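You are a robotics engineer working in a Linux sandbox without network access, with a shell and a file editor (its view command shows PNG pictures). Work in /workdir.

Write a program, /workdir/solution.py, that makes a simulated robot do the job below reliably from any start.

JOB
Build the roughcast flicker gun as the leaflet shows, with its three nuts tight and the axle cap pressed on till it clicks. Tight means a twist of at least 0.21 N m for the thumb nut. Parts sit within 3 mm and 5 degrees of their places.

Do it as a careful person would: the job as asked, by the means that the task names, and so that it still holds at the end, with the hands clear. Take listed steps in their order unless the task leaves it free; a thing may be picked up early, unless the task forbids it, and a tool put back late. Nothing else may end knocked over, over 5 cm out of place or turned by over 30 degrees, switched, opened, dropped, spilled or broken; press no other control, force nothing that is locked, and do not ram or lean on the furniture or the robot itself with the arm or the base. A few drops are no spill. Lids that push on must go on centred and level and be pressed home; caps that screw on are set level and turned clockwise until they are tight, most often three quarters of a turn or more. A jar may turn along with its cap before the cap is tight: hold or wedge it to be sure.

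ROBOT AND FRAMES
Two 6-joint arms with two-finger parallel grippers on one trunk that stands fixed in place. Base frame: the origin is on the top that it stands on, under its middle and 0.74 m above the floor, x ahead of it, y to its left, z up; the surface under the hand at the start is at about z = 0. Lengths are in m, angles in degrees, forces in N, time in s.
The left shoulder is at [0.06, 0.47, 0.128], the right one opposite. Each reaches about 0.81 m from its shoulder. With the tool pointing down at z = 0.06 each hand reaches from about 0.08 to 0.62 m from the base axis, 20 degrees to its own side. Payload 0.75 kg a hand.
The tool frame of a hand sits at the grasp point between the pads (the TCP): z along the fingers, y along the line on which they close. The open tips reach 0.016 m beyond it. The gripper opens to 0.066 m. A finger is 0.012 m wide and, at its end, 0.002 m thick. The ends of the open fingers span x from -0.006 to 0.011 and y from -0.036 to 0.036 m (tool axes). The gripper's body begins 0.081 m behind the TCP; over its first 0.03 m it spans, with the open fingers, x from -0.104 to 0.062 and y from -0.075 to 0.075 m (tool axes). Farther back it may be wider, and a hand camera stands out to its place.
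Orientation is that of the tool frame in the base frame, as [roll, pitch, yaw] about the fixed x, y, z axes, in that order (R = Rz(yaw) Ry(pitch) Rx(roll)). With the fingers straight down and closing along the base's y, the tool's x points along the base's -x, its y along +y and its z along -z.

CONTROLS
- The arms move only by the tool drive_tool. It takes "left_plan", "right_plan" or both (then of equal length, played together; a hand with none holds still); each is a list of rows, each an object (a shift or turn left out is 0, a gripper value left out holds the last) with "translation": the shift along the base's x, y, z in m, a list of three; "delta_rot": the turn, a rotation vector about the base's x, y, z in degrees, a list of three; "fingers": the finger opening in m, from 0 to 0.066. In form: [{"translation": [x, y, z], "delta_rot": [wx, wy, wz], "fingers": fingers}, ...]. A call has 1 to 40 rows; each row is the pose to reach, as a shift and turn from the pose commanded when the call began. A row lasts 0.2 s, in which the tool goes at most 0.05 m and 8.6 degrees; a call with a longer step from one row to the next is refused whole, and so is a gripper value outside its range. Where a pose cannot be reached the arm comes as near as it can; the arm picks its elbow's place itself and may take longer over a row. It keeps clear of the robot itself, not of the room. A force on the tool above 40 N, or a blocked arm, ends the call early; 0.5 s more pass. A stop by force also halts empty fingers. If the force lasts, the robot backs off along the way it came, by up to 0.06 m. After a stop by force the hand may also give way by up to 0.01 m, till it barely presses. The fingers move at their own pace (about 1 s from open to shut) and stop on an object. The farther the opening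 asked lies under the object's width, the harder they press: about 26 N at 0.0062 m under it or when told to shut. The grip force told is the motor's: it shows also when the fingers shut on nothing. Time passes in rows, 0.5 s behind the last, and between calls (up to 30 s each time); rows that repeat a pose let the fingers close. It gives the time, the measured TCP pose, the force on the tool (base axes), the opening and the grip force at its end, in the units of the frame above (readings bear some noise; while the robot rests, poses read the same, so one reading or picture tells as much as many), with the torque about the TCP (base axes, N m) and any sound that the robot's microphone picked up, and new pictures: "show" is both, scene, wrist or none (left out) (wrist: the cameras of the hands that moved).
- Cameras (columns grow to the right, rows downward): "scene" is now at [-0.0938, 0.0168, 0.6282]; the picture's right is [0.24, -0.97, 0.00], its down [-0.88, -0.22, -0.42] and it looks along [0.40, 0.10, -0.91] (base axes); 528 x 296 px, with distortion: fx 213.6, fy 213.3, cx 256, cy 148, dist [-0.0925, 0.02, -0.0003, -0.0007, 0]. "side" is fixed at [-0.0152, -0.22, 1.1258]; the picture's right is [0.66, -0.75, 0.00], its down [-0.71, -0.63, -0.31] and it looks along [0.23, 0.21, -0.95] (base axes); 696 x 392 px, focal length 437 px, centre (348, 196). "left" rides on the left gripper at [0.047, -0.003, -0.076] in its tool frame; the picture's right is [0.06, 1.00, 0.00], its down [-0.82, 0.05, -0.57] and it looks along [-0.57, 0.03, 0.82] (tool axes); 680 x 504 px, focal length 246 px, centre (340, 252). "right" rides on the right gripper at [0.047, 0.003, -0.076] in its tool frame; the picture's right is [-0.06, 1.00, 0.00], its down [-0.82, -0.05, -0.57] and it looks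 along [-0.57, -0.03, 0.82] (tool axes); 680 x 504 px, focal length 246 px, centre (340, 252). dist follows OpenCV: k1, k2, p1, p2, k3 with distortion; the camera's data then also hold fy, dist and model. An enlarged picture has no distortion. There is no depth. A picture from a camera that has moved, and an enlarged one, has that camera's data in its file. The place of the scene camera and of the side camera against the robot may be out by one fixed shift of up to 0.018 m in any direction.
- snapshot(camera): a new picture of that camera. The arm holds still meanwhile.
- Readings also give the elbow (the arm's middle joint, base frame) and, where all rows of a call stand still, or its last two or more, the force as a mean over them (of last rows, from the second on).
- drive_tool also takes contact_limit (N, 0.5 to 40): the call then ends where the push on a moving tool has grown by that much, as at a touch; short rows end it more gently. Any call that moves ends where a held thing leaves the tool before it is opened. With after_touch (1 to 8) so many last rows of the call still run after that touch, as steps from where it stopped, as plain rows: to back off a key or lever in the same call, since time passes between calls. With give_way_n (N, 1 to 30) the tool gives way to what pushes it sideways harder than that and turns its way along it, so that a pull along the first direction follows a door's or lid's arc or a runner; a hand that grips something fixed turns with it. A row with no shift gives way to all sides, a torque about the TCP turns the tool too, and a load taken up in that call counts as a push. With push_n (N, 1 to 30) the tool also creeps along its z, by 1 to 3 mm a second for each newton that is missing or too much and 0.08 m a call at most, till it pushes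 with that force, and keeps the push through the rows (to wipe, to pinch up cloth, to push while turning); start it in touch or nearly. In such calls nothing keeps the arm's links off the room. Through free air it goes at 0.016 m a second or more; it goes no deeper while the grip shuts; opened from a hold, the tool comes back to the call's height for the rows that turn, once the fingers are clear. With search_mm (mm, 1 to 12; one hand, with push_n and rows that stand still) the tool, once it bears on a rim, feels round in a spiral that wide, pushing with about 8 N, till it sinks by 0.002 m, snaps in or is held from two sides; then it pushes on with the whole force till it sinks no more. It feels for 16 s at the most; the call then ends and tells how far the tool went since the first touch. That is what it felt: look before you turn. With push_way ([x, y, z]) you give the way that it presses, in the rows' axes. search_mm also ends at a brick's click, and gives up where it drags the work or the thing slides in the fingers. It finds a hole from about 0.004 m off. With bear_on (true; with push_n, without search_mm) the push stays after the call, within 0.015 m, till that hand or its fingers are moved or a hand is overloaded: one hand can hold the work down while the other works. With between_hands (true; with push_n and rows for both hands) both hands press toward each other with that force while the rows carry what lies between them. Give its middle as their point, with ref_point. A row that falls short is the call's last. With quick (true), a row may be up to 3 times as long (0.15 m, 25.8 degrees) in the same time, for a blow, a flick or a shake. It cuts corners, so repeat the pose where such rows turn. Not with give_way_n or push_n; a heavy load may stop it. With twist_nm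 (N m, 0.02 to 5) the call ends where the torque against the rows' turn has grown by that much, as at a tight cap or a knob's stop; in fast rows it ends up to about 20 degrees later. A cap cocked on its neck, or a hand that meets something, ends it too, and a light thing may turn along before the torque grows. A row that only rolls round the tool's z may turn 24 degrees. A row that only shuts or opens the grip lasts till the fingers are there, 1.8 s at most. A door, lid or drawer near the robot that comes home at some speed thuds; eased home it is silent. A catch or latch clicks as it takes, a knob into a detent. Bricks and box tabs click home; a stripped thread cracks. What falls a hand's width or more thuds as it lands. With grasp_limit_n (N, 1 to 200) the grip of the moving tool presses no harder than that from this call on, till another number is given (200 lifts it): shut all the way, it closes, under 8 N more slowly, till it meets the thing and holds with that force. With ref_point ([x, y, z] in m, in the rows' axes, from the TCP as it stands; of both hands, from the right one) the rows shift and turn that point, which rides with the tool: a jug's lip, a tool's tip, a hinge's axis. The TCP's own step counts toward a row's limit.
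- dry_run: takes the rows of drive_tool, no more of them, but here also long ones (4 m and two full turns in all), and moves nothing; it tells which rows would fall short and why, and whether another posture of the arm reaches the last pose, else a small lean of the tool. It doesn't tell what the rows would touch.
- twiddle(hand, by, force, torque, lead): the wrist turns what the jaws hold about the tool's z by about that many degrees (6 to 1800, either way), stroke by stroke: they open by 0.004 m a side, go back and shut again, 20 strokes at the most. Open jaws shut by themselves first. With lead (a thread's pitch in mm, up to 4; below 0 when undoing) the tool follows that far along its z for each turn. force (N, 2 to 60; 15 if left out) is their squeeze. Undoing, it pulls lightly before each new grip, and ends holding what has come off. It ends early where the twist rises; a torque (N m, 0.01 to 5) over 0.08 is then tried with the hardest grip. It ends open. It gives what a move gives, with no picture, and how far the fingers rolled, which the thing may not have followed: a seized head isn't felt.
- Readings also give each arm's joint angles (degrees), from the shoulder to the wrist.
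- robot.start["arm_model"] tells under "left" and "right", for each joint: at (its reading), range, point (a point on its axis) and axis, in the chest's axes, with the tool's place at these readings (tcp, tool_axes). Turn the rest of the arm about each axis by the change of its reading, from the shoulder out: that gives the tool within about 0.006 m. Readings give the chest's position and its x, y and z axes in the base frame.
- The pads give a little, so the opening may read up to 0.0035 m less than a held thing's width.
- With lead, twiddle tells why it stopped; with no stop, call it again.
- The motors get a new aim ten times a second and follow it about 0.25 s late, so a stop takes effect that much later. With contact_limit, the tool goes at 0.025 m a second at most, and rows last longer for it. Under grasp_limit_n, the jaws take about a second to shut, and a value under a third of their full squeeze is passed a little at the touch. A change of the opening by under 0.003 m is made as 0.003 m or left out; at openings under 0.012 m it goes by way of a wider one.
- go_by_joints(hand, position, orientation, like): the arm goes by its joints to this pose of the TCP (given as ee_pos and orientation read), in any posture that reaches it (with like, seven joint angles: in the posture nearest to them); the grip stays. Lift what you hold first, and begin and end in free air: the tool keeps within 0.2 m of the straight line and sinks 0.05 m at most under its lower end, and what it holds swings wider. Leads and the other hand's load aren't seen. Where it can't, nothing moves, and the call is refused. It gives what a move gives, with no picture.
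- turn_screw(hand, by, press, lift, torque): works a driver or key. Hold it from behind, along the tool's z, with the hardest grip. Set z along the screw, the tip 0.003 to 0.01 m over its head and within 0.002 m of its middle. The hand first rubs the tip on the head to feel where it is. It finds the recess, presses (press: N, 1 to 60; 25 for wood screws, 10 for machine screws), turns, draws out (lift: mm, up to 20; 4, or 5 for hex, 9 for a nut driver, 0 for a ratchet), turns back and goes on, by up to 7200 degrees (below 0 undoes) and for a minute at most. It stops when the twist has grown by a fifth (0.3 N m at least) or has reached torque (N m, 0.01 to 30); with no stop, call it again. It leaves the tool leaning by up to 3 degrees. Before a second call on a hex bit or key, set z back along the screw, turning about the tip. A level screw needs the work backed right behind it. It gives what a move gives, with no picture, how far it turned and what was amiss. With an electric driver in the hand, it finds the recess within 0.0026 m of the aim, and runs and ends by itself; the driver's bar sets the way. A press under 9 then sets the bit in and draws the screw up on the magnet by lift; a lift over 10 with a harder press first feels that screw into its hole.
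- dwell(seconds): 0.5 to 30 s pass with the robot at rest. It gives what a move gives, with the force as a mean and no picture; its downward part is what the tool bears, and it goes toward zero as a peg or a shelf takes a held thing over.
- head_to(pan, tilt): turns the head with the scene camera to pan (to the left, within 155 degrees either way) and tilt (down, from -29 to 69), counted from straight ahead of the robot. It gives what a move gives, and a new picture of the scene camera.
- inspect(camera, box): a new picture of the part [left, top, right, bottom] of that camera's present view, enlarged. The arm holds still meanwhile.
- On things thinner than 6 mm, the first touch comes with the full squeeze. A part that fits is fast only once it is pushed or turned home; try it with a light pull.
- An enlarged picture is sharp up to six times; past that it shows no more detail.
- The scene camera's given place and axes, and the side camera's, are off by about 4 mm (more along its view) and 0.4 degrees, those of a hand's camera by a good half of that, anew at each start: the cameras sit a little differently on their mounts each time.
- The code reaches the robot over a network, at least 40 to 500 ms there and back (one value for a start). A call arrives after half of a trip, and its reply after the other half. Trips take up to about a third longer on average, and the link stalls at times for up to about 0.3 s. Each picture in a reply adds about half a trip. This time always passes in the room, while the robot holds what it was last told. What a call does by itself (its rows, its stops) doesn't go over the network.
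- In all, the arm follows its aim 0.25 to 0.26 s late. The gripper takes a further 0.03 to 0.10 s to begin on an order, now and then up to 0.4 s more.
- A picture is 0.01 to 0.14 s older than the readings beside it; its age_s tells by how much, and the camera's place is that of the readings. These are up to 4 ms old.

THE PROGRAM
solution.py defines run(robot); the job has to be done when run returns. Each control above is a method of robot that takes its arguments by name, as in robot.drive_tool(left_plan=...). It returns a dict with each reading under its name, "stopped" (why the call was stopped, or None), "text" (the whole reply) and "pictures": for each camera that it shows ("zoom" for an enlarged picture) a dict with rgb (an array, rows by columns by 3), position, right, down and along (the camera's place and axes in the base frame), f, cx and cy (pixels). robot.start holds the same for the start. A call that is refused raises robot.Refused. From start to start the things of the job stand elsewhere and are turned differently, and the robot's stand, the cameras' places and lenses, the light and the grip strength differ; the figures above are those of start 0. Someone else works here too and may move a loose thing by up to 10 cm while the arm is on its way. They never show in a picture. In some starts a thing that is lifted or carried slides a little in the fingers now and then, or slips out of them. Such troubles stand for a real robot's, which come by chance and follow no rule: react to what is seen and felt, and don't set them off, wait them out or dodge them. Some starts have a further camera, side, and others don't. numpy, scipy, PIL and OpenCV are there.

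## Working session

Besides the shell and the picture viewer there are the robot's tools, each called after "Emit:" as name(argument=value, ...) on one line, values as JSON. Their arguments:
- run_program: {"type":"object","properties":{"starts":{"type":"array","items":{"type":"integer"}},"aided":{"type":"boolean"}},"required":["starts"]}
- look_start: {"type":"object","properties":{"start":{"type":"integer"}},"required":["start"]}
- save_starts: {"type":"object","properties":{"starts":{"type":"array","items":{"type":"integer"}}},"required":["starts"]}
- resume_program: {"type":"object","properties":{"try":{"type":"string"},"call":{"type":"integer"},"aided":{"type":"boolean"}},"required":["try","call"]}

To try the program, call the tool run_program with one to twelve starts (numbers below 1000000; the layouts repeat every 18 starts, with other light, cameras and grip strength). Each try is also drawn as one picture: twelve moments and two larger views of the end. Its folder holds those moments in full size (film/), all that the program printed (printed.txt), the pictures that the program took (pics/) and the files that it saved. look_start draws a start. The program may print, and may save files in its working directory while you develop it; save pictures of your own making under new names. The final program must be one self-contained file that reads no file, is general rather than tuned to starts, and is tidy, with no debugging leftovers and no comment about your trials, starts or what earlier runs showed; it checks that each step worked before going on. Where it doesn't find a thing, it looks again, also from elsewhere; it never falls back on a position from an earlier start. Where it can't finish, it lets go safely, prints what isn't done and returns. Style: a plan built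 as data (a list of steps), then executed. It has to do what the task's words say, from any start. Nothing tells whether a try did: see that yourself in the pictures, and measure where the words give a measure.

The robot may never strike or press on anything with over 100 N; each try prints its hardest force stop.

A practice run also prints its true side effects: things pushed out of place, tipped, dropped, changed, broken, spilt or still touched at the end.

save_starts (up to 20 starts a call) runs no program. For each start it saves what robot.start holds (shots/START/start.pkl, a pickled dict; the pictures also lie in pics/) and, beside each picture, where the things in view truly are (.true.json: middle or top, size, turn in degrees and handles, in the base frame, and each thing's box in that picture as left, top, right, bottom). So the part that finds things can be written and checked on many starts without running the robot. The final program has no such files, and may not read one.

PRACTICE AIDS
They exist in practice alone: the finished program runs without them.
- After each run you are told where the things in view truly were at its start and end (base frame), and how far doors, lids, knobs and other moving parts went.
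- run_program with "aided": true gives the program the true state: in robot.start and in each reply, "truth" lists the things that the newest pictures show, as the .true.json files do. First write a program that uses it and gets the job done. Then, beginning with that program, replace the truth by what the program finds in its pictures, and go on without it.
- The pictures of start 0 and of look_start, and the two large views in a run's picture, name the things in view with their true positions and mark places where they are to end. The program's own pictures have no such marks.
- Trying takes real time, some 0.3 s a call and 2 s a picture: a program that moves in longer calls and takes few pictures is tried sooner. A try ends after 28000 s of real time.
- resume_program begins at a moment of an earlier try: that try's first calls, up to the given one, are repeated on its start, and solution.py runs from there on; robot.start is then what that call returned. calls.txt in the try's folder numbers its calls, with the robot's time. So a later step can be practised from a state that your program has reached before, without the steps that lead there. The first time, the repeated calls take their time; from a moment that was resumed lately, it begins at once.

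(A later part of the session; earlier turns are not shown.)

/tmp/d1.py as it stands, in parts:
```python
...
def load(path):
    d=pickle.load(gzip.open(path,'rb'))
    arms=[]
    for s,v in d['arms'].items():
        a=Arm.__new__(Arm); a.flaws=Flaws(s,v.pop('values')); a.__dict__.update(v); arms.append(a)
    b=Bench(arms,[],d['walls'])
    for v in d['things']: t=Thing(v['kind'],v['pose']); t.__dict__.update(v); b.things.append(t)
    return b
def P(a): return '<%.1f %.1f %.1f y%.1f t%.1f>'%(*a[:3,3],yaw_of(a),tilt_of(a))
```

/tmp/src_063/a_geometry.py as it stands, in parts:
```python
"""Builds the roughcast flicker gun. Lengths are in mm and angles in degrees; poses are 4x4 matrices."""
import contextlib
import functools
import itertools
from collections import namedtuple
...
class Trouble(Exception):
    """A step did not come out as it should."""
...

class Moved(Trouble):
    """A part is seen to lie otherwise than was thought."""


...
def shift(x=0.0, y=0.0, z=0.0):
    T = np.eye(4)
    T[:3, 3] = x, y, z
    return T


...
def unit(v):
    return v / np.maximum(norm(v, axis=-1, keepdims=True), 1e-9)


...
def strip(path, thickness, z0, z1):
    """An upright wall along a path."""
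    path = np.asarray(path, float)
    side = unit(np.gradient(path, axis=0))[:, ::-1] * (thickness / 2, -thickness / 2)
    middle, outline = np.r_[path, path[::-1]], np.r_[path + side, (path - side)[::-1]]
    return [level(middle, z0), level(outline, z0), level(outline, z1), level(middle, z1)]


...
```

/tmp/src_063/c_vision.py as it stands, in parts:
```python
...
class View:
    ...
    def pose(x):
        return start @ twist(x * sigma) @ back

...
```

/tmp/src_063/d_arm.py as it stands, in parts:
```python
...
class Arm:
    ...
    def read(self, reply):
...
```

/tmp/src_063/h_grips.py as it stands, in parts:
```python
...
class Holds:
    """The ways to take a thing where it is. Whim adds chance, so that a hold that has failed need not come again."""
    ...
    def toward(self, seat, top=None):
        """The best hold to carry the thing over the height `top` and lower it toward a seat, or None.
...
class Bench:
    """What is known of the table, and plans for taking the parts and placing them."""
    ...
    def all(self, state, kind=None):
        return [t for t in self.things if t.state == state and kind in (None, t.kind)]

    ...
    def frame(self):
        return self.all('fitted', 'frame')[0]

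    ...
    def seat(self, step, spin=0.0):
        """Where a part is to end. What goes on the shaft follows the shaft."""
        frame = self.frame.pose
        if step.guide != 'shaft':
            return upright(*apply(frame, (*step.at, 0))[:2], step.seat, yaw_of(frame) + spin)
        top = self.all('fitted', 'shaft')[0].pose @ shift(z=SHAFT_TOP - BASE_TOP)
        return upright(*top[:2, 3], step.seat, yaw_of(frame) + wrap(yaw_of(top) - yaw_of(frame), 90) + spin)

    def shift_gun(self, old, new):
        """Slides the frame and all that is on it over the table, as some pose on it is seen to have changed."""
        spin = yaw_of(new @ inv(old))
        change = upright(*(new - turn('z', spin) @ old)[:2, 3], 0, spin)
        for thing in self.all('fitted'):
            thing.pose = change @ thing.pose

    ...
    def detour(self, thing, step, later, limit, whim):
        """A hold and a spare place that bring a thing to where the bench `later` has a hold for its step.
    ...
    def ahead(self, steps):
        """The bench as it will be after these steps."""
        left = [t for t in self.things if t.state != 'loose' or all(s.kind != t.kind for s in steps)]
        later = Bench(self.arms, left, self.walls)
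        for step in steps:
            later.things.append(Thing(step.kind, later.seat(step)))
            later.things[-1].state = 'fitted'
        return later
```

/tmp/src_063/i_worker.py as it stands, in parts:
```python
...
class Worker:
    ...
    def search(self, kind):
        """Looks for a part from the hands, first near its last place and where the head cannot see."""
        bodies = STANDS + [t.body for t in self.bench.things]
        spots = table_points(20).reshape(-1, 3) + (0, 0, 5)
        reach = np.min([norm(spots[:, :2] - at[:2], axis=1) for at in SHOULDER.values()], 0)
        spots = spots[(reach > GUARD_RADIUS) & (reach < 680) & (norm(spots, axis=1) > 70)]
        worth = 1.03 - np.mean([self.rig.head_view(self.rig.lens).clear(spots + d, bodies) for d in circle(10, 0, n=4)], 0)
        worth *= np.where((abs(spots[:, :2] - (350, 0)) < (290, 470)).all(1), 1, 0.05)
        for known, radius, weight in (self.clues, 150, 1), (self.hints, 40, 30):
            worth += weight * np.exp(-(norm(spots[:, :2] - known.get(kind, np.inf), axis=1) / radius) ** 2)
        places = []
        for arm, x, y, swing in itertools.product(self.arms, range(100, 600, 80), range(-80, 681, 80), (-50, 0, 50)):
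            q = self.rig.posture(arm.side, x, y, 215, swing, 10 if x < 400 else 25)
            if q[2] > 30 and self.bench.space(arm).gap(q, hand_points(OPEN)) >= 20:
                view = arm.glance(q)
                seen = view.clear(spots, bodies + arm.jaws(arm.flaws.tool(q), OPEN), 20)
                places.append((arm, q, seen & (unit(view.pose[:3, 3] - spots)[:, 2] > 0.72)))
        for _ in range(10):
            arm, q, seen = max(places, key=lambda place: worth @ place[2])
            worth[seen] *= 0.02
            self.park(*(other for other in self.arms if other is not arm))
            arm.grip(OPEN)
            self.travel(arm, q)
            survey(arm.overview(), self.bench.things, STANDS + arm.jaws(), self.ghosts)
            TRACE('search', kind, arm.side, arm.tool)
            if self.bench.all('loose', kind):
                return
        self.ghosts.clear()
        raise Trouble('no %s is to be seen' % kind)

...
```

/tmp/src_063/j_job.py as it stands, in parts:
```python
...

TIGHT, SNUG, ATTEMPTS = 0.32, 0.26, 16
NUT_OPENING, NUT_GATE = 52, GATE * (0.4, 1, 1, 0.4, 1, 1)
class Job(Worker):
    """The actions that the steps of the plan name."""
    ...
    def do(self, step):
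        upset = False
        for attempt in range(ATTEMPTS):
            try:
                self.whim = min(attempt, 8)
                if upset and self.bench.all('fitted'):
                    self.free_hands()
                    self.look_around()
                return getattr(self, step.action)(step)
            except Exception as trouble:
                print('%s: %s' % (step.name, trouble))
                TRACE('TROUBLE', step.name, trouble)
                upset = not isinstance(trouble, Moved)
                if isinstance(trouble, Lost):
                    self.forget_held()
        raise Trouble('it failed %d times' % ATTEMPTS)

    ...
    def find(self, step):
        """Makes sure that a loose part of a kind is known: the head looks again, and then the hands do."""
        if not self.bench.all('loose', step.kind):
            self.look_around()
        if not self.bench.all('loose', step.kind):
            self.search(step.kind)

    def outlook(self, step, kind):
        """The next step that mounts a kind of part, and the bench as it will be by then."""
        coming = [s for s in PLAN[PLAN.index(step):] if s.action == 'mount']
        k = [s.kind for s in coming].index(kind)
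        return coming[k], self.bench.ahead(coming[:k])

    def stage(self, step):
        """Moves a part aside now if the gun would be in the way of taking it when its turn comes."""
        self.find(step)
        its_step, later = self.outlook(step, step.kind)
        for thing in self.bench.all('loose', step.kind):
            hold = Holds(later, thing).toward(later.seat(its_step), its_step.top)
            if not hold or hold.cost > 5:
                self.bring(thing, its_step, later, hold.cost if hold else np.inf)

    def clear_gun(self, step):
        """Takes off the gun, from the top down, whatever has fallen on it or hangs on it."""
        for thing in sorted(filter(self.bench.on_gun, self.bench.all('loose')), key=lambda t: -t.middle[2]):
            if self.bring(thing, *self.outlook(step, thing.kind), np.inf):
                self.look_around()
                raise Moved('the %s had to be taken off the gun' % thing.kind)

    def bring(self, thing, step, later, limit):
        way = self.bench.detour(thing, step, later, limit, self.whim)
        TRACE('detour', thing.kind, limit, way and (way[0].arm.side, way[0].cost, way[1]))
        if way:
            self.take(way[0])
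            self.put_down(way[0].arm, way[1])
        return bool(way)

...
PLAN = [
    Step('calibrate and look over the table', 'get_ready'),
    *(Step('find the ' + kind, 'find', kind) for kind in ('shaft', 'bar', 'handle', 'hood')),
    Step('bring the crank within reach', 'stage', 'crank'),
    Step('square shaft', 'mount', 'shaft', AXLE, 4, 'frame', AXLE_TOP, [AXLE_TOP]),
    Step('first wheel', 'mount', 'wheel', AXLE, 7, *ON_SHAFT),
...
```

Emit:
run_program(starts=[153,154,155,156,157,158,159,160,161,162,163,164])

```text
start 153: the program ran to its end; ended at 1756 s after 996 calls; force stops 0; side effects: none; picture: runs/063_start153/film.png
truly, at the start (base frame, m): flicker gun frame middle [0.345, 0.144, 0.085], turned -85.0 degrees; square shaft middle [0.315, 0.56, 0.092], turned -90.0 degrees; spring comb wheel middle [0.258, 0.332, 0.009], turned -92.0 degrees; nylon spacer middle [0.433, -0.265, 0.006], turned -2.0 degrees; spring comb wheel middle [0.258, 0.465, 0.009], turned -93.0 degrees; nylon spacer middle [0.604, -0.253, 0.006], turned 57.0 degrees; spring comb wheel middle [0.149, 0.064, 0.009], turned -94.0 degrees; nylon spacer middle [0.172, -0.121, 0.006], turned -101.0 degrees; spring comb wheel middle [0.164, -0.289, 0.009], turned 73.0 degrees; flicker bar middle [0.38, 0.56, 0.07], turned -90.0 degrees; wooden carrying handle middle [0.285, 0.635, 0.056], turned -37.0 degrees; curved hood middle [0.429, -0.13, 0.056], turned -90.0 degrees; upper side plate middle [0.431, 0.408, 0.013], turned -90.0 degrees; crank middle [0.489, 0.044, 0.025], turned -83.0 degrees; thumb nut middle [0.117, 0.261, 0.007], turned -132.0 degrees; thumb nut middle [0.262, -0.08, 0.007], turned -136.0 degrees
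truly, at the end (base frame, m): flicker gun frame middle [0.348, 0.145, 0.085], turned -85.0 degrees; square shaft middle [0.345, 0.14, 0.082], turned -175.0 degrees; spring comb wheel middle [0.345, 0.14, 0.016], turned -85.0 degrees; nylon spacer middle [0.345, 0.14, 0.061], turned 95.0 degrees; spring comb wheel middle [0.345, 0.14, 0.076], turned -85.0 degrees; nylon spacer middle [0.345, 0.14, 0.091], turned 109.0 degrees; spring comb wheel middle [0.345, 0.14, 0.046], turned -85.0 degrees; nylon spacer middle [0.344, 0.139, 0.031], turned -102.0 degrees; spring comb wheel middle [0.345, 0.14, 0.106], turned 95.0 degrees; flicker bar middle [0.362, 0.082, 0.06], turned -168.0 degrees; wooden carrying handle middle [0.413, 0.23, 0.06], turned -154.0 degrees; curved hood middle [0.344, 0.13, 0.06], turned -85.0 degrees; upper side plate middle [0.348, 0.145, 0.13], turned -86.0 degrees; crank middle [0.347, 0.108, 0.167], turned -85.0 degrees; thumb nut middle [0.413, 0.23, 0.128], turned -166.0 degrees; thumb nut middle [0.278, 0.054, 0.128], turned -140.0 degrees
third wheel: the fingers did not close on the wheel
tighten the first nut: it bears 0.32 N m
tighten the second nut: it bears 0.33 N m
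tighten the third nut: it bears 0.40 N m
The flicker gun is built.

start 154: the program ran to its end; ended at 1384 s after 828 calls; force stops 0; side effects: none; picture: runs/063_start154/film.png
truly, at the start (base frame, m): flicker gun frame middle [0.311, 0.033, 0.085], turned -86.0 degrees; square shaft middle [0.315, 0.46, 0.092], turned -90.0 degrees; spring comb wheel middle [0.226, 0.223, 0.009], turned -95.0 degrees; nylon spacer middle [0.108, -0.222, 0.006], turned 8.0 degrees; spring comb wheel middle [0.183, 0.358, 0.009], turned 103.0 degrees; nylon spacer middle [0.149, -0.106, 0.006], turned 123.0 degrees; spring comb wheel middle [0.266, -0.161, 0.009], turned -90.0 degrees; nylon spacer middle [0.353, -0.478, 0.006], turned -54.0 degrees; spring comb wheel middle [0.243, -0.338, 0.009], turned -165.0 degrees; flicker bar middle [0.38, 0.46, 0.07], turned -90.0 degrees; wooden carrying handle middle [0.382, 0.519, 0.056], turned 67.0 degrees; curved hood middle [0.431, -0.21, 0.056], turned -88.0 degrees; upper side plate middle [0.607, 0.36, 0.013], turned -180.0 degrees; crank middle [0.457, 0.196, 0.025], turned -21.0 degrees; thumb nut middle [0.177, -0.021, 0.007], turned 141.0 degrees; thumb nut middle [0.15, 0.107, 0.007], turned -137.0 degrees
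truly, at the end (base frame, m): flicker gun frame middle [0.307, 0.033, 0.085], turned -85.0 degrees; square shaft middle [0.304, 0.027, 0.082], turned -176.0 degrees; spring comb wheel middle [0.304, 0.027, 0.016], turned -86.0 degrees; nylon spacer middle [0.304, 0.028, 0.091], turned -103.0 degrees; nylon spacer middle [0.305, 0.027, 0.031], turned 124.0 degrees; spring comb wheel middle [0.304, 0.028, 0.046], turned -86.0 degrees; nylon spacer middle [0.304, 0.028, 0.061], turned -41.0 degrees; spring comb wheel middle [0.305, 0.028, 0.076], turned -176.0 degrees; flicker bar middle [0.322, -0.03, 0.06], turned -159.0 degrees; wooden carrying handle middle [0.371, 0.118, 0.06], turned 57.0 degrees; curved hood middle [0.304, 0.016, 0.06], turned -85.0 degrees; upper side plate middle [0.308, 0.033, 0.13], turned -85.0 degrees; crank middle [0.307, -0.005, 0.167], turned -86.0 degrees; thumb nut middle [0.238, -0.059, 0.128], turned 4.0 degrees; thumb nut middle [0.371, 0.119, 0.128], turned -160.0 degrees; thumb nut middle [0.376, 0.015, 0.128], turned -158.0 degrees
second wheel: the hood is not where it was
tighten the first nut: it bears 0.35 N m
tighten the second nut: it bears 0.37 N m
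tighten the third nut: it bears 0.36 N m
The flicker gun is built.

start 155: the program ran to its end; ended at 1423 s after 888 calls; force stops 0; side effects: none; picture: runs/063_start155/film.png
truly, at the start (base frame, m): flicker gun frame middle [0.317, 0.138, 0.085], turned -86.0 degrees; square shaft middle [0.315, 0.56, 0.092], turned -90.0 degrees; spring comb wheel middle [0.256, 0.314, 0.009], turned -89.0 degrees; nylon spacer middle [0.245, -0.26, 0.006], turned -143.0 degrees; spring comb wheel middle [0.263, 0.443, 0.009], turned -84.0 degrees; nylon spacer middle [0.186, -0.321, 0.006], turned 161.0 degrees; spring comb wheel middle [0.128, 0.02, 0.009], turned 97.0 degrees; nylon spacer middle [0.44, -0.059, 0.006], turned 77.0 degrees; spring comb wheel middle [0.245, -0.152, 0.009], turned -52.0 degrees; flicker bar middle [0.38, 0.56, 0.07], turned -90.0 degrees; wooden carrying handle middle [0.322, 0.646, 0.056], turned -37.0 degrees; curved hood middle [0.49, -0.287, 0.056], turned -33.0 degrees; upper side plate middle [0.428, 0.384, 0.013], turned -91.0 degrees; crank middle [0.49, 0.15, 0.025], turned -94.0 degrees; thumb nut middle [0.178, 0.207, 0.007], turned -103.0 degrees; thumb nut middle [0.06, 0.313, 0.007], turned 87.0 degrees
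truly, at the end (base frame, m): flicker gun frame middle [0.318, 0.143, 0.085], turned -83.0 degrees; spring comb wheel middle [0.315, 0.137, 0.016], turned -82.0 degrees; nylon spacer middle [0.315, 0.136, 0.061], turned -115.0 degrees; spring comb wheel middle [0.315, 0.136, 0.046], turned -170.0 degrees; nylon spacer middle [0.316, 0.136, 0.091], turned -128.0 degrees; spring comb wheel middle [0.315, 0.136, 0.076], turned 99.0 degrees; nylon spacer middle [0.316, 0.137, 0.031], turned 81.0 degrees; spring comb wheel middle [0.315, 0.137, 0.106], turned 7.0 degrees; flicker bar middle [0.335, 0.08, 0.06], turned -166.0 degrees; wooden carrying handle middle [0.379, 0.23, 0.06], turned -151.0 degrees; curved hood middle [0.316, 0.127, 0.06], turned -83.0 degrees; upper side plate middle [0.317, 0.142, 0.13], turned -83.0 degrees; crank middle [0.32, 0.105, 0.167], turned -81.0 degrees; thumb nut middle [0.388, 0.127, 0.128], turned 3.0 degrees; thumb nut middle [0.252, 0.048, 0.128], turned 132.0 degrees; thumb nut middle [0.379, 0.23, 0.128], turned 168.0 degrees
tighten the first nut: it bears 0.30 N m
tighten the second nut: it bears 0.35 N m
tighten the third nut: it bears 0.32 N m
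The flicker gun is built.

start 156: the program ran to its end; ended at 1564 s after 892 calls; force stops 0; side effects: none; picture: runs/063_start156/film.png
truly, at the start (base frame, m): flicker gun frame middle [0.319, 0.144, 0.085], turned -97.0 degrees; square shaft middle [0.315, 0.56, 0.092], turned -90.0 degrees; spring comb wheel middle [0.265, 0.32, 0.009], turned -90.0 degrees; nylon spacer middle [0.463, -0.229, 0.006], turned -23.0 degrees; spring comb wheel middle [0.248, 0.457, 0.009], turned -90.0 degrees; nylon spacer middle [0.29, -0.251, 0.006], turned -108.0 degrees; spring comb wheel middle [0.249, -0.047, 0.009], turned -86.0 degrees; nylon spacer middle [0.215, -0.28, 0.006], turned 101.0 degrees; spring comb wheel middle [0.191, -0.181, 0.009], turned -108.0 degrees; flicker bar middle [0.38, 0.56, 0.07], turned -90.0 degrees; wooden carrying handle middle [0.236, 0.559, 0.056], turned 120.0 degrees; curved hood middle [0.42, -0.105, 0.056], turned -84.0 degrees; upper side plate middle [0.426, 0.374, 0.013], turned -93.0 degrees; crank middle [0.473, 0.092, 0.025], turned -80.0 degrees; thumb nut middle [0.122, 0.089, 0.007], turned 20.0 degrees; thumb nut middle [0.148, -0.037, 0.007], turned 73.0 degrees
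truly, at the end (base frame, m): flicker gun frame middle [0.312, 0.152, 0.085], turned -103.0 degrees; square shaft middle [0.308, 0.148, 0.082], turned 167.0 degrees; spring comb wheel middle [0.307, 0.148, 0.016], turned -103.0 degrees; nylon spacer middle [0.308, 0.148, 0.031], turned 0.0 degrees; spring comb wheel middle [0.307, 0.147, 0.076], turned -103.0 degrees; nylon spacer middle [0.308, 0.148, 0.091], turned -119.0 degrees; spring comb wheel middle [0.308, 0.147, 0.046], turned -103.0 degrees; nylon spacer middle [0.307, 0.147, 0.061], turned 168.0 degrees; spring comb wheel middle [0.308, 0.147, 0.106], turned -103.0 degrees; flicker bar middle [0.307, 0.087, 0.06], turned 175.0 degrees; wooden carrying handle middle [0.399, 0.214, 0.06], turned 46.0 degrees; curved hood middle [0.304, 0.137, 0.06], turned -103.0 degrees; upper side plate middle [0.314, 0.153, 0.13], turned -103.0 degrees; crank middle [0.3, 0.116, 0.167], turned -103.0 degrees; thumb nut middle [0.218, 0.086, 0.128], turned 4.0 degrees; thumb nut middle [0.373, 0.113, 0.128], turned 56.0 degrees
tighten the first nut: it bears 0.33 N m
tighten the second nut: it bears 0.50 N m
tighten the third nut: the nut slid out of the fingers
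tighten the third nut: it bears 0.33 N m
The flicker gun is built.

start 157: the program ran to its end; ended at 1609 s after 934 calls; force stops 0; side effects: none; picture: runs/063_start157/film.png
truly, at the start (base frame, m): flicker gun frame middle [0.372, 0.039, 0.085], turned -83.0 degrees; square shaft middle [0.315, 0.46, 0.092], turned -90.0 degrees; spring comb wheel middle [0.265, 0.22, 0.009], turned -90.0 degrees; nylon spacer middle [0.425, -0.336, 0.006], turned -157.0 degrees; spring comb wheel middle [0.144, 0.31, 0.009], turned 93.0 degrees; nylon spacer middle [0.283, -0.45, 0.006], turned 89.0 degrees; spring comb wheel middle [0.254, -0.165, 0.009], turned -97.0 degrees; nylon spacer middle [0.395, -0.448, 0.006], turned 103.0 degrees; spring comb wheel middle [0.143, -0.313, 0.009], turned 176.0 degrees; flicker bar middle [0.38, 0.46, 0.07], turned -90.0 degrees; wooden carrying handle middle [0.471, 0.542, 0.029], turned -2.0 degrees; curved hood middle [0.429, -0.206, 0.056], turned -87.0 degrees; upper side plate middle [0.424, 0.296, 0.013], turned -92.0 degrees; crank middle [0.584, 0.277, 0.025], turned 142.0 degrees; thumb nut middle [0.229, 0.036, 0.007], turned -89.0 degrees; thumb nut middle [0.141, 0.011, 0.007], turned 33.0 degrees
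truly, at the end (base frame, m): flicker gun frame middle [0.374, 0.042, 0.085], turned -82.0 degrees; square shaft middle [0.371, 0.036, 0.082], turned -171.0 degrees; spring comb wheel middle [0.371, 0.036, 0.016], turned -81.0 degrees; nylon spacer middle [0.372, 0.035, 0.031], turned 114.0 degrees; spring comb wheel middle [0.371, 0.036, 0.076], turned -171.0 degrees; nylon spacer middle [0.371, 0.036, 0.091], turned 160.0 degrees; spring comb wheel middle [0.371, 0.036, 0.046], turned -81.0 degrees; nylon spacer middle [0.371, 0.036, 0.061], turned 161.0 degrees; spring comb wheel middle [0.371, 0.036, 0.106], turned -81.0 degrees; wooden carrying handle middle [0.433, 0.13, 0.06], turned -149.0 degrees; curved hood middle [0.37, 0.026, 0.06], turned -82.0 degrees; upper side plate middle [0.375, 0.043, 0.13], turned -82.0 degrees; crank middle [0.376, 0.004, 0.167], turned -81.0 degrees; thumb nut middle [0.308, -0.053, 0.128], turned -114.0 degrees; thumb nut middle [0.434, 0.13, 0.128], turned 104.0 degrees; thumb nut middle [0.444, 0.026, 0.128], turned 72.0 degrees
third wheel: the wheel is not on its seat
handle: the handle has moved
upper plate: the plate is not seen in the hand
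tighten the first nut: it bears 0.33 N m
tighten the second nut: it bears 0.33 N m
tighten the third nut: it bears 0.34 N m
The flicker gun is built.

start 158: the program ran to its end; ended at 1689 s after 849 calls; force stops 0; side effects: none; picture: runs/063_start158/film.png
truly, at the start (base frame, m): flicker gun frame middle [0.354, 0.034, 0.085], turned -92.0 degrees; square shaft middle [0.315, 0.46, 0.092], turned -90.0 degrees; spring comb wheel middle [0.272, 0.214, 0.009], turned -83.0 degrees; nylon spacer middle [0.413, -0.371, 0.006], turned 134.0 degrees; spring comb wheel middle [0.137, 0.195, 0.009], turned 96.0 degrees; nylon spacer middle [0.335, -0.336, 0.006], turned -168.0 degrees; spring comb wheel middle [0.265, -0.139, 0.009], turned -93.0 degrees; nylon spacer middle [0.485, -0.468, 0.006], turned -172.0 degrees; spring comb wheel middle [0.142, -0.293, 0.009], turned 130.0 degrees; flicker bar middle [0.38, 0.46, 0.07], turned -90.0 degrees; wooden carrying handle middle [0.478, 0.449, 0.07], turned 80.0 degrees; curved hood middle [0.423, -0.195, 0.056], turned -87.0 degrees; upper side plate middle [0.439, 0.29, 0.013], turned -90.0 degrees; crank middle [0.491, 0.049, 0.025], turned -89.0 degrees; thumb nut middle [0.189, -0.05, 0.007], turned -9.0 degrees; thumb nut middle [0.284, 0.331, 0.007], turned 108.0 degrees
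truly, at the end (base frame, m): flicker gun frame middle [0.356, 0.043, 0.085], turned -87.0 degrees; square shaft middle [0.353, 0.038, 0.082], turned -176.0 degrees; spring comb wheel middle [0.353, 0.038, 0.016], turned -86.0 degrees; nylon spacer middle [0.353, 0.038, 0.061], turned 167.0 degrees; spring comb wheel middle [0.353, 0.038, 0.046], turned 95.0 degrees; nylon spacer middle [0.353, 0.038, 0.091], turned 121.0 degrees; spring comb wheel middle [0.353, 0.038, 0.076], turned -86.0 degrees; nylon spacer middle [0.353, 0.038, 0.031], turned -117.0 degrees; spring comb wheel middle [0.353, 0.038, 0.106], turned 4.0 degrees; flicker bar middle [0.368, -0.021, 0.06], turned -161.0 degrees; wooden carrying handle middle [0.422, 0.127, 0.06], turned 72.0 degrees; curved hood middle [0.352, 0.027, 0.06], turned -87.0 degrees; upper side plate middle [0.356, 0.043, 0.13], turned -86.0 degrees; crank middle [0.355, 0.006, 0.167], turned -86.0 degrees; thumb nut middle [0.424, 0.022, 0.128], turned -34.0 degrees; thumb nut middle [0.423, 0.127, 0.128], turned 17.0 degrees
bring the crank within reach: the left hand lost what it held
handle: the handle has moved
tighten the first nut: it bears 0.39 N m
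tighten the second nut: it bears 0.35 N m
tighten the third nut: it bears 0.36 N m
The flicker gun is built.

start 159: the program ran to its end; ended at 1846 s after 985 calls; force stops 0; side effects: none; picture: runs/063_start159/film.png
truly, at the start (base frame, m): flicker gun frame middle [0.341, 0.043, 0.085], turned -84.0 degrees; square shaft middle [0.315, 0.46, 0.092], turned -90.0 degrees; spring comb wheel middle [0.262, 0.242, 0.009], turned -91.0 degrees; nylon spacer middle [0.47, -0.399, 0.006], turned -111.0 degrees; spring comb wheel middle [0.065, 0.315, 0.009], turned 92.0 degrees; nylon spacer middle [0.148, -0.144, 0.006], turned 126.0 degrees; spring comb wheel middle [0.254, -0.14, 0.009], turned -82.0 degrees; nylon spacer middle [0.098, -0.275, 0.006], turned 105.0 degrees; spring comb wheel middle [0.316, -0.457, 0.009], turned -5.0 degrees; flicker bar middle [0.38, 0.46, 0.07], turned -90.0 degrees; wooden carrying handle middle [0.563, 0.36, 0.056], turned -178.0 degrees; curved hood middle [0.426, -0.259, 0.056], turned -97.0 degrees; upper side plate middle [0.423, 0.281, 0.013], turned -91.0 degrees; crank middle [0.485, -0.007, 0.025], turned -90.0 degrees; thumb nut middle [0.192, 0.085, 0.007], turned -107.0 degrees; thumb nut middle [0.166, 0.218, 0.007], turned 22.0 degrees
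truly, at the end (base frame, m): flicker gun frame middle [0.353, 0.045, 0.085], turned -92.0 degrees; square shaft middle [0.349, 0.04, 0.082], turned 178.0 degrees; spring comb wheel middle [0.349, 0.04, 0.016], turned -92.0 degrees; nylon spacer middle [0.35, 0.04, 0.061], turned -78.0 degrees; spring comb wheel middle [0.35, 0.041, 0.106], turned -92.0 degrees; nylon spacer middle [0.349, 0.041, 0.031], turned 144.0 degrees; spring comb wheel middle [0.35, 0.041, 0.046], turned -92.0 degrees; nylon spacer middle [0.349, 0.041, 0.091], turned -32.0 degrees; spring comb wheel middle [0.349, 0.04, 0.076], turned 88.0 degrees; flicker bar middle [0.359, -0.019, 0.06], turned -168.0 degrees; wooden carrying handle middle [0.427, 0.122, 0.06], turned 140.0 degrees; curved hood middle [0.348, 0.03, 0.06], turned -92.0 degrees; upper side plate middle [0.353, 0.046, 0.13], turned -92.0 degrees; crank middle [0.349, 0.008, 0.167], turned -92.0 degrees; thumb nut middle [0.419, 0.018, 0.128], turned -139.0 degrees; thumb nut middle [0.427, 0.122, 0.128], turned -42.0 degrees
tighten the first nut: it bears 0.36 N m
tighten the second nut: it bears 0.30 N m
tighten the third nut: it bears 0.35 N m
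The flicker gun is built.

start 160: the program ran to its end; ended at 1558 s after 862 calls; force stops 0; side effects: none; picture: runs/063_start160/film.png
truly, at the start (base frame, m): flicker gun frame middle [0.337, 0.031, 0.085], turned -91.0 degrees; square shaft middle [0.315, 0.46, 0.092], turned -90.0 degrees; spring comb wheel middle [0.101, 0.137, 0.009], turned 18.0 degrees; nylon spacer middle [0.3, -0.174, 0.006], turned -85.0 degrees; spring comb wheel middle [0.257, 0.29, 0.009], turned 82.0 degrees; nylon spacer middle [0.433, -0.274, 0.006], turned 94.0 degrees; spring comb wheel middle [0.119, -0.147, 0.009], turned 9.0 degrees; nylon spacer middle [0.233, -0.111, 0.006], turned -21.0 degrees; spring comb wheel middle [0.288, -0.315, 0.009], turned 128.0 degrees; flicker bar middle [0.38, 0.46, 0.07], turned -90.0 degrees; wooden carrying handle middle [0.531, 0.483, 0.056], turned 34.0 degrees; curved hood middle [0.563, -0.359, 0.056], turned 87.0 degrees; upper side plate middle [0.439, 0.29, 0.013], turned -90.0 degrees; crank middle [0.468, -0.057, 0.025], turned -101.0 degrees; thumb nut middle [0.356, -0.137, 0.007], turned 117.0 degrees; thumb nut middle [0.161, -0.01, 0.007], turned 43.0 degrees
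truly, at the end (base frame, m): flicker gun frame middle [0.331, 0.031, 0.085], turned -86.0 degrees; square shaft middle [0.327, 0.026, 0.082], turned -176.0 degrees; spring comb wheel middle [0.327, 0.026, 0.046], turned 4.0 degrees; spring comb wheel middle [0.327, 0.026, 0.016], turned 94.0 degrees; nylon spacer middle [0.327, 0.026, 0.031], turned 121.0 degrees; spring comb wheel middle [0.328, 0.026, 0.076], turned 3.0 degrees; nylon spacer middle [0.327, 0.027, 0.091], turned 48.0 degrees; spring comb wheel middle [0.327, 0.026, 0.106], turned -176.0 degrees; flicker bar middle [0.344, -0.032, 0.06], turned -161.0 degrees; wooden carrying handle middle [0.397, 0.116, 0.06], turned -19.0 degrees; curved hood middle [0.328, 0.016, 0.06], turned -86.0 degrees; upper side plate middle [0.33, 0.031, 0.13], turned -86.0 degrees; crank middle [0.329, -0.006, 0.167], turned -87.0 degrees; thumb nut middle [0.259, -0.059, 0.128], turned -112.0 degrees; thumb nut middle [0.397, 0.115, 0.128], turned 138.0 degrees; thumb nut middle [0.399, 0.011, 0.128], turned -12.0 degrees
fourth wheel: the wheel is not where it was
tighten the first nut: it bears 0.33 N m
tighten the second nut: it bears 0.43 N m
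tighten the third nut: it bears 0.36 N m
The flicker gun is built.

start 161: the program ran to its end; ended at 1398 s after 889 calls; force stops 0; side effects: none; picture: runs/063_start161/film.png
truly, at the start (base frame, m): flicker gun frame middle [0.34, 0.039, 0.085], turned -93.0 degrees; square shaft middle [0.315, 0.46, 0.092], turned -90.0 degrees; spring comb wheel middle [0.262, 0.257, 0.009], turned -91.0 degrees; nylon spacer middle [0.191, -0.186, 0.006], turned -14.0 degrees; spring comb wheel middle [0.215, 0.454, 0.009], turned -163.0 degrees; nylon spacer middle [0.168, -0.381, 0.006], turned 103.0 degrees; spring comb wheel middle [0.292, -0.138, 0.009], turned -98.0 degrees; nylon spacer middle [0.398, -0.151, 0.006], turned 125.0 degrees; spring comb wheel middle [0.265, -0.27, 0.009], turned -90.0 degrees; flicker bar middle [0.38, 0.46, 0.07], turned -90.0 degrees; wooden carrying handle middle [0.341, 0.534, 0.056], turned -57.0 degrees; curved hood middle [0.538, -0.419, 0.056], turned -106.0 degrees; upper side plate middle [0.433, 0.284, 0.013], turned -92.0 degrees; crank middle [0.478, 0.076, 0.025], turned -98.0 degrees; thumb nut middle [0.111, 0.025, 0.007], turned -159.0 degrees; thumb nut middle [0.142, 0.187, 0.007], turned -18.0 degrees
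truly, at the end (base frame, m): flicker gun frame middle [0.347, 0.043, 0.085], turned -95.0 degrees; square shaft middle [0.342, 0.038, 0.082], turned 175.0 degrees; spring comb wheel middle [0.343, 0.038, 0.046], turned -5.0 degrees; nylon spacer middle [0.342, 0.038, 0.061], turned -124.0 degrees; spring comb wheel middle [0.343, 0.038, 0.106], turned -95.0 degrees; nylon spacer middle [0.342, 0.038, 0.091], turned -97.0 degrees; spring comb wheel middle [0.342, 0.038, 0.016], turned -95.0 degrees; nylon spacer middle [0.341, 0.038, 0.031], turned 132.0 degrees; spring comb wheel middle [0.343, 0.038, 0.076], turned 175.0 degrees; flicker bar middle [0.35, -0.022, 0.06], turned -170.0 degrees; wooden carrying handle middle [0.424, 0.115, 0.06], turned -132.0 degrees; curved hood middle [0.341, 0.028, 0.06], turned -95.0 degrees; upper side plate middle [0.348, 0.044, 0.13], turned -95.0 degrees; crank middle [0.34, 0.006, 0.167], turned -95.0 degrees; thumb nut middle [0.412, 0.013, 0.128], turned -104.0 degrees; thumb nut middle [0.425, 0.116, 0.128], turned -86.0 degrees
first wheel: the wheel is not where it was
tighten the first nut: it bears 0.46 N m
tighten the second nut: it bears 0.37 N m
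tighten the third nut: it bears 0.35 N m
The flicker gun is built.

start 162: the program ran to its end; ended at 1359 s after 825 calls; force stops 0; side effects: none; picture: runs/063_start162/film.png
truly, at the start (base frame, m): flicker gun frame middle [0.3, 0.055, 0.085], turned -80.0 degrees; square shaft middle [0.265, 0.46, 0.092], turned -90.0 degrees; spring comb wheel middle [0.014, 0.123, 0.009], turned -3.0 degrees; nylon spacer middle [0.026, -0.197, 0.006], turned 177.0 degrees; spring comb wheel middle [0.18, 0.32, 0.009], turned -14.0 degrees; nylon spacer middle [0.353, -0.371, 0.006], turned 126.0 degrees; spring comb wheel middle [0.115, -0.074, 0.009], turned 174.0 degrees; nylon spacer middle [0.609, -0.384, 0.006], turned 81.0 degrees; spring comb wheel middle [0.219, -0.25, 0.009], turned -98.0 degrees; flicker bar middle [0.33, 0.46, 0.07], turned -90.0 degrees; wooden carrying handle middle [0.378, 0.436, 0.07], turned 104.0 degrees; curved hood middle [0.379, -0.23, 0.056], turned -90.0 degrees; upper side plate middle [0.38, 0.294, 0.013], turned -94.0 degrees; crank middle [0.439, 0.008, 0.025], turned -86.0 degrees; thumb nut middle [0.146, 0.095, 0.007], turned 65.0 degrees; thumb nut middle [0.236, -0.146, 0.007], turned -145.0 degrees
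truly, at the end (base frame, m): flicker gun frame middle [0.294, 0.052, 0.085], turned -78.0 degrees; square shaft middle [0.291, 0.046, 0.082], turned -168.0 degrees; spring comb wheel middle [0.291, 0.046, 0.046], turned 13.0 degrees; nylon spacer middle [0.291, 0.046, 0.091], turned 58.0 degrees; spring comb wheel middle [0.291, 0.046, 0.106], turned 102.0 degrees; nylon spacer middle [0.291, 0.046, 0.061], turned 71.0 degrees; spring comb wheel middle [0.291, 0.046, 0.016], turned -168.0 degrees; nylon spacer middle [0.291, 0.046, 0.031], turned 72.0 degrees; spring comb wheel middle [0.291, 0.046, 0.076], turned 12.0 degrees; flicker bar middle [0.316, -0.009, 0.06], turned -153.0 degrees; wooden carrying handle middle [0.347, 0.145, 0.06], turned 64.0 degrees; curved hood middle [0.291, 0.036, 0.06], turned -78.0 degrees; upper side plate middle [0.294, 0.052, 0.13], turned -78.0 degrees; crank middle [0.298, 0.014, 0.167], turned -77.0 degrees; thumb nut middle [0.347, 0.144, 0.128], turned 119.0 degrees; thumb nut middle [0.236, -0.048, 0.128], turned 170.0 degrees
tighten the first nut: it bears 0.40 N m
tighten the second nut: it bears 0.35 N m
tighten the third nut: it bears 0.33 N m
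crank: the left hand lost what it held
The flicker gun is built.

start 163: the program ran to its end; ended at 1516 s after 846 calls; force stops 0; side effects: none; picture: runs/063_start163/film.png
truly, at the start (base frame, m): flicker gun frame middle [0.363, 0.04, 0.085], turned -88.0 degrees; square shaft middle [0.315, 0.46, 0.092], turned -90.0 degrees; spring comb wheel middle [0.258, 0.217, 0.009], turned -96.0 degrees; nylon spacer middle [0.124, -0.203, 0.006], turned 155.0 degrees; spring comb wheel middle [0.246, 0.35, 0.009], turned 165.0 degrees; nylon spacer middle [0.429, -0.234, 0.006], turned 82.0 degrees; spring comb wheel middle [0.185, -0.096, 0.009], turned -103.0 degrees; nylon spacer middle [0.39, -0.335, 0.006], turned -120.0 degrees; spring comb wheel middle [0.257, -0.243, 0.009], turned 72.0 degrees; flicker bar middle [0.38, 0.46, 0.07], turned -90.0 degrees; wooden carrying handle middle [0.356, 0.526, 0.056], turned 104.0 degrees; curved hood middle [0.543, -0.376, 0.056], turned -94.0 degrees; upper side plate middle [0.423, 0.304, 0.013], turned -90.0 degrees; crank middle [0.489, 0.078, 0.025], turned -93.0 degrees; thumb nut middle [0.151, 0.197, 0.007], turned -74.0 degrees; thumb nut middle [0.221, 0.07, 0.007], turned 148.0 degrees
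truly, at the end (base frame, m): flicker gun frame middle [0.363, 0.042, 0.085], turned -88.0 degrees; square shaft middle [0.359, 0.037, 0.082], turned -177.0 degrees; spring comb wheel middle [0.359, 0.037, 0.016], turned -87.0 degrees; nylon spacer middle [0.36, 0.037, 0.031], turned -178.0 degrees; spring comb wheel middle [0.359, 0.037, 0.046], turned 92.0 degrees; nylon spacer middle [0.36, 0.037, 0.061], turned 107.0 degrees; spring comb wheel middle [0.359, 0.037, 0.076], turned 3.0 degrees; nylon spacer middle [0.359, 0.038, 0.091], turned -103.0 degrees; spring comb wheel middle [0.359, 0.037, 0.106], turned 92.0 degrees; flicker bar middle [0.374, -0.022, 0.06], turned -163.0 degrees; wooden carrying handle middle [0.431, 0.124, 0.06], turned 25.0 degrees; curved hood middle [0.359, 0.026, 0.06], turned -88.0 degrees; upper side plate middle [0.363, 0.043, 0.13], turned -88.0 degrees; crank middle [0.361, 0.005, 0.167], turned -87.0 degrees; thumb nut middle [0.431, 0.124, 0.128], turned -102.0 degrees; thumb nut middle [0.431, 0.02, 0.128], turned 141.0 degrees
first wheel: the wheel is not where it was
second wheel: the left hand lost what it held
upper plate: the plate is not seen in the hand
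tighten the first nut: it bears 0.35 N m
tighten the second nut: it bears 0.35 N m
tighten the third nut: it bears 0.40 N m
The flicker gun is built.

start 164: the program ran to its end; ended at 3434 s after 1684 calls; force stops 0; side effects: none; picture: runs/063_start164/film.png
truly, at the start (base frame, m): flicker gun frame middle [0.342, 0.035, 0.085], turned -88.0 degrees; square shaft middle [0.315, 0.46, 0.092], turned -90.0 degrees; spring comb wheel middle [0.318, 0.218, 0.009], turned -99.0 degrees; nylon spacer middle [0.101, -0.015, 0.006], turned 160.0 degrees; spring comb wheel middle [0.184, 0.29, 0.009], turned -104.0 degrees; nylon spacer middle [0.072, -0.26, 0.006], turned 67.0 degrees; spring comb wheel middle [0.244, -0.142, 0.009], turned -93.0 degrees; nylon spacer middle [0.47, -0.435, 0.006], turned -68.0 degrees; spring comb wheel middle [0.268, -0.323, 0.009], turned -88.0 degrees; flicker bar middle [0.38, 0.46, 0.07], turned -90.0 degrees; wooden carrying handle middle [0.427, 0.54, 0.056], turned -144.0 degrees; curved hood middle [0.423, -0.281, 0.056], turned -84.0 degrees; upper side plate middle [0.558, 0.365, 0.013], turned -105.0 degrees; crank middle [0.481, 0.072, 0.025], turned -83.0 degrees; thumb nut middle [0.112, 0.144, 0.007], turned 163.0 degrees; thumb nut middle [0.12, 0.085, 0.007], turned 92.0 degrees
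truly, at the end (base frame, m): flicker gun frame middle [0.356, 0.041, 0.085], turned -95.0 degrees; square shaft middle [0.352, 0.036, 0.082], turned 176.0 degrees; spring comb wheel middle [0.352, 0.036, 0.016], turned -94.0 degrees; nylon spacer middle [0.353, 0.036, 0.091], turned 11.0 degrees; spring comb wheel middle [0.353, 0.037, 0.046], turned 176.0 degrees; nylon spacer middle [0.353, 0.037, 0.061], turned 100.0 degrees; spring comb wheel middle [0.352, 0.037, 0.076], turned 176.0 degrees; nylon spacer middle [0.353, 0.036, 0.031], turned -1.0 degrees; spring comb wheel middle [0.353, 0.037, 0.106], turned -4.0 degrees; flicker bar middle [0.36, -0.023, 0.06], turned -170.0 degrees; wooden carrying handle middle [0.434, 0.115, 0.06], turned 47.0 degrees; curved hood middle [0.35, 0.027, 0.06], turned -95.0 degrees; upper side plate middle [0.357, 0.042, 0.13], turned -95.0 degrees; crank middle [0.481, 0.072, 0.025], turned -83.0 degrees; thumb nut middle [0.434, 0.115, 0.128], turned 94.0 degrees; thumb nut middle [0.421, 0.011, 0.128], turned 0.0 degrees
tighten the first nut: it bears 0.46 N m
tighten the second nut: it bears 0.33 N m
tighten the third nut: it bears 0.35 N m
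crank: there is no way to take it
crank: no crank is to be seen
crank: there is no way to take it
crank: no crank is to be seen
crank: there is no way to take it
crank: no crank is to be seen
crank: there is no way to take it
crank: no crank is to be seen
crank: there is no way to take it
crank: no crank is to be seen
crank: there is no way to take it
crank: no crank is to be seen
crank: there is no way to take it
crank: no crank is to be seen
crank: there is no way to take it
crank: no crank is to be seen
Stopped at "crank": it failed 16 times. Not done: crank, axle cap, press the cap home, take the hands away.
```

```bash
cd /workdir; python3 - <<'E'
p='/workdir/src/h_grips.py'; s=open(p).read()
s=s.replace('''        left = [t for t in self.things if t.state != 'loose' or all(s.kind != t.kind for s in steps)]
        later = Bench(self.arms, left, self.walls)
''','''        left = [t for t in self.all('loose') if all(s.kind != t.kind for s in steps)]
        later = Bench(self.arms, left + [copy.copy(t) for t in self.things if t.state != 'loose'], self.walls)
''')
open(p,'w').write(s)
p='/workdir/src/a_geometry.py'; s=open(p).read()
s=s.replace('import contextlib\n','import contextlib\nimport copy\n'); open(p,'w').write(s)
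p='/workdir/src/j_job.py'; s=open(p).read()
old=s[s.index('    def stage(self'):s.index('    def clear_gun')]
new='''    def stage(self, step):
        """Moves a part aside now if the gun, which may slide as it is built, could be in the way of taking it later."""
        self.find(step)
        for thing in self.bench.all('loose', step.kind):
            its_step, later = self.outlook(step, step.kind)
            later.shift_gun(np.eye(4), shift(*SLIDE * unit((thing.middle - later.frame.middle)[:2])))
            hold = Holds(later, thing).toward(later.seat(its_step), its_step.top)
            if not hold or hold.cost > 6.5:
                self.bring(thing, its_step, later, hold.cost if hold else np.inf)

'''
s=s.replace(old,new).replace('TIGHT, SNUG, ATTEMPTS = 0.32, 0.26, 16','TIGHT, SNUG, SLIDE, ATTEMPTS = 0.32, 0.26, 25.0, 16')
open(p,'w').write(s)
E
cat > /tmp/v3.py <<'E'
exec(open('/tmp/d1.py').read())
from multiprocessing import Pool
def one(f):
    b=load(f); job=Job.__new__(Job); job.bench=b; th=b.all('loose','crank')
    if not th: return f[-25:-13]+' no crank yet'
    th=th[0]; out=f[-25:-13]+' L%2d'%(int(f[-16:-13])%18); before=b.frame.pose.copy()
    for d in (0,15,25):
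        st,later=job.outlook(PLAN[5],'crank'); later.shift_gun(np.eye(4),shift(*d*unit((th.middle-later.frame.middle)[:2])))
        h=Holds(later,th).toward(later.seat(st),st.top); out+=' %5.1f'%(h.cost if h else np.inf)
    assert (before==b.frame.pose).all()
    if not h or h.cost>6.5:
        w=b.detour(th,st,later,h.cost if h else np.inf,0); out+=' -> %s'%(w and '%s %.1f %s'%(w[0].arm.side,w[0].cost,P(w[1])))
    return out+'   was: '+' '.join(l.split(' ',2)[2].strip() for l in open(f[:-12]+'trace.txt') if 'detour crank' in l)[:60]
with Pool(8) as p:
    for o in p.imap(one,sorted(glob.glob('/workdir/runs/06[12]_*/state_s4.pkl'))): print(o,flush=True)
E
nproc; time OMP_NUM_THREADS=1 timeout 200 python3 /tmp/v3.py
```

```text
2
061_start127 L 1   inf   inf   inf -> left 1.8 <200.0 0.0 0.0 y-178.5 t0.0>   was: detour crank inf (left 1.73 <120.0 80.0 0.0 y-88.5 t0.0>)
061_start129 L 3   inf   inf   inf -> left 0.8 <160.0 0.0 0.0 y140.3 t0.0>   was: detour crank inf (left 0.72 <160.0 0.0 0.0 y-39.7 t0.0>)
061_start133 L 7   3.0   inf   inf -> left 0.2 <160.0 120.0 0.0 y-137.6 t0.0>   was: 
061_start134 L 8   inf   inf   inf -> left 3.2 <200.0 0.0 0.0 y-92.7 t0.0>   was: detour crank inf (left 3.20 <200.0 0.0 0.0 y-92.7 t0.0>)
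061_start135 L 9   5.8   8.5   inf -> left 0.3 <160.0 -40.0 0.0 y-129.9 t0.0>   was: detour crank 5.85 (left 0.30 <160.0 -40.0 0.0 y-129.9 t0.0>)
061_start136 L10   0.4   0.5   1.0   was: 
061_start137 L11   0.9   4.0   4.7   was: 
061_start138 L12   2.5   6.1   inf -> left 0.2 <160.0 200.0 0.0 y-142.6 t0.0>   was: 
061_start139 L13   inf  10.3   7.9 -> left 2.8 <200.0 -40.0 0.0 y-127.2 t0.0>   was: detour crank inf (left 2.79 <120.0 -80.0 0.0 y-127.2 t0.0>)
061_start140 L14   7.1   inf   inf -> left 1.7 <160.0 80.0 0.0 y-136.5 t0.0>   was: detour crank 7.10 (left 1.70 <160.0 80.0 0.0 y-136.5 t0.0>)
061_start141 L15   8.7   inf   inf -> left 3.4 <120.0 -40.0 0.0 y-129.1 t0.0>   was: detour crank 8.66 (left 3.41 <120.0 -40.0 0.0 y-129.1 t0.0>)
061_start142 L16   3.1   6.4   7.3 -> right 1.1 <240.0 120.0 0.0 y-136.6 t0.0>   was: 
062_start143 L17   4.1   6.4   inf -> left 0.9 <160.0 -40.0 0.0 y-93.3 t0.0>   was: 
062_start144 L 0   7.1   inf   inf -> left 0.9 <160.0 200.0 0.0 y-35.4 t0.0>   was: detour crank 7.10 (left 0.86 <160.0 200.0 0.0 y-35.4 t0.0>)
062_start145 L 1   inf   inf   inf -> left 1.9 <200.0 0.0 0.0 y-178.5 t0.0>   was: detour crank inf (left 1.85 <120.0 80.0 0.0 y-88.5 t0.0>)
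062_start146 L 2   3.5   inf   inf -> left 0.4 <160.0 0.0 0.0 y-88.7 t0.0>   was: 
062_start147 L 3   inf   inf   inf -> left 0.7 <160.0 0.0 0.0 y-39.7 t0.0>   was: detour crank inf (left 0.70 <160.0 0.0 0.0 y-39.7 t0.0>)
062_start148 L 4   3.0   5.6   6.1   was: 
062_start149 L 5   inf   inf   inf -> left 2.9 <160.0 -40.0 0.0 y-130.2 t0.0>   was: detour crank inf (left 2.95 <160.0 -40.0 0.0 y-130.2 t0.0>) 
062_start150 L 6   6.1   inf   inf -> left 3.1 <200.0 -40.0 0.0 y-81.8 t0.0>   was: detour crank 6.12 None detour crank 6.01 None detour crank 7
062_start151 L 7   2.9   inf   inf -> left 0.2 <120.0 120.0 0.0 y-92.4 t0.0>   was: 
062_start152 L 8   inf   inf   inf -> left 3.2 <200.0 0.0 0.0 y-92.7 t0.0>   was: detour crank inf (left 3.19 <200.0 0.0 0.0 y-92.7 t0.0>)
real	1m31.860s
user	2m59.468s
sys	0m0.551s
```

```bash
cd /workdir; python3 - <<'E'
p='/workdir/src/a_geometry.py'; s=open(p).read()
s=s.replace('''class Moved(Trouble):''','''class Unseen(Trouble):
    """A search for a part came to nothing."""


class Moved(Trouble):'''); open(p,'w').write(s)
p='/workdir/src/i_worker.py'; s=open(p).read()
assert "raise Trouble('no %s is to be seen' % kind)" in s
s=s.replace("raise Trouble('no %s is to be seen' % kind)","raise Unseen('no %s is to be seen' % kind)"); open(p,'w').write(s)
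p='/workdir/src/j_job.py'; s=open(p).read()
s=s.replace('TIGHT, SNUG, SLIDE, ATTEMPTS = 0.32, 0.26, 25.0, 16','TIGHT, SNUG, SLIDE, ATTEMPTS, SEARCHES = 0.32, 0.26, 25.0, 16, 4')
s=s.replace('''        upset = False
        for attempt''','''        upset, searches = False, 0
        for attempt''')
s=s.replace('''                upset = not isinstance(trouble, Moved)
''','''                upset, searches = not isinstance(trouble, Moved), searches + isinstance(trouble, Unseen)
                if searches == SEARCHES:
                    raise
''')
open(p,'w').write(s)
E
awk 'length>125 {print FILENAME": "FNR": "length}' src/*.py; python3 dev/build.py; cp solution.py /tmp/final_g.py; diff /tmp/final_f.py solution.py; python3 -c "import runpy; runpy.run_path('solution.py')"
```

```text
2a3
> import copy
24a26,29
> class Unseen(Trouble):
>     """A search for a part came to nothing."""
> 
> 
1465,1466c1470,1471
<         left = [t for t in self.things if t.state != 'loose' or all(s.kind != t.kind for s in steps)]
<         later = Bench(self.arms, left, self.walls)
---
>         left = [t for t in self.all('loose') if all(s.kind != t.kind for s in steps)]
>         later = Bench(self.arms, left + [copy.copy(t) for t in self.things if t.state != 'loose'], self.walls)
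1587c1592
<         raise Trouble('no %s is to be seen' % kind)
---
>         raise Unseen('no %s is to be seen' % kind)
1744c1749
< TIGHT, SNUG, ATTEMPTS = 0.32, 0.26, 16
---
> TIGHT, SNUG, SLIDE, ATTEMPTS, SEARCHES = 0.32, 0.26, 25.0, 16, 4
1760c1765
<         upset = False
---
>         upset, searches = False, 0
1770c1775,1777
<                 upset = not isinstance(trouble, Moved)
---
>                 upset, searches = not isinstance(trouble, Moved), searches + isinstance(trouble, Unseen)
>                 if searches == SEARCHES:
>                     raise
1801c1808
<         """Moves a part aside now if the gun would be in the way of taking it when its turn comes."""
---
>         """Moves a part aside now if the gun, which may slide as it is built, could be in the way of taking it later."""
1803d1809
<         its_step, later = self.outlook(step, step.kind)
1804a1811,1812
>             its_step, later = self.outlook(step, step.kind)
>             later.shift_gun(np.eye(4), shift(*SLIDE * unit((thing.middle - later.frame.middle)[:2])))
1806c1814
<             if not hold or hold.cost > 5:
---
>             if not hold or hold.cost > 6.5:
```

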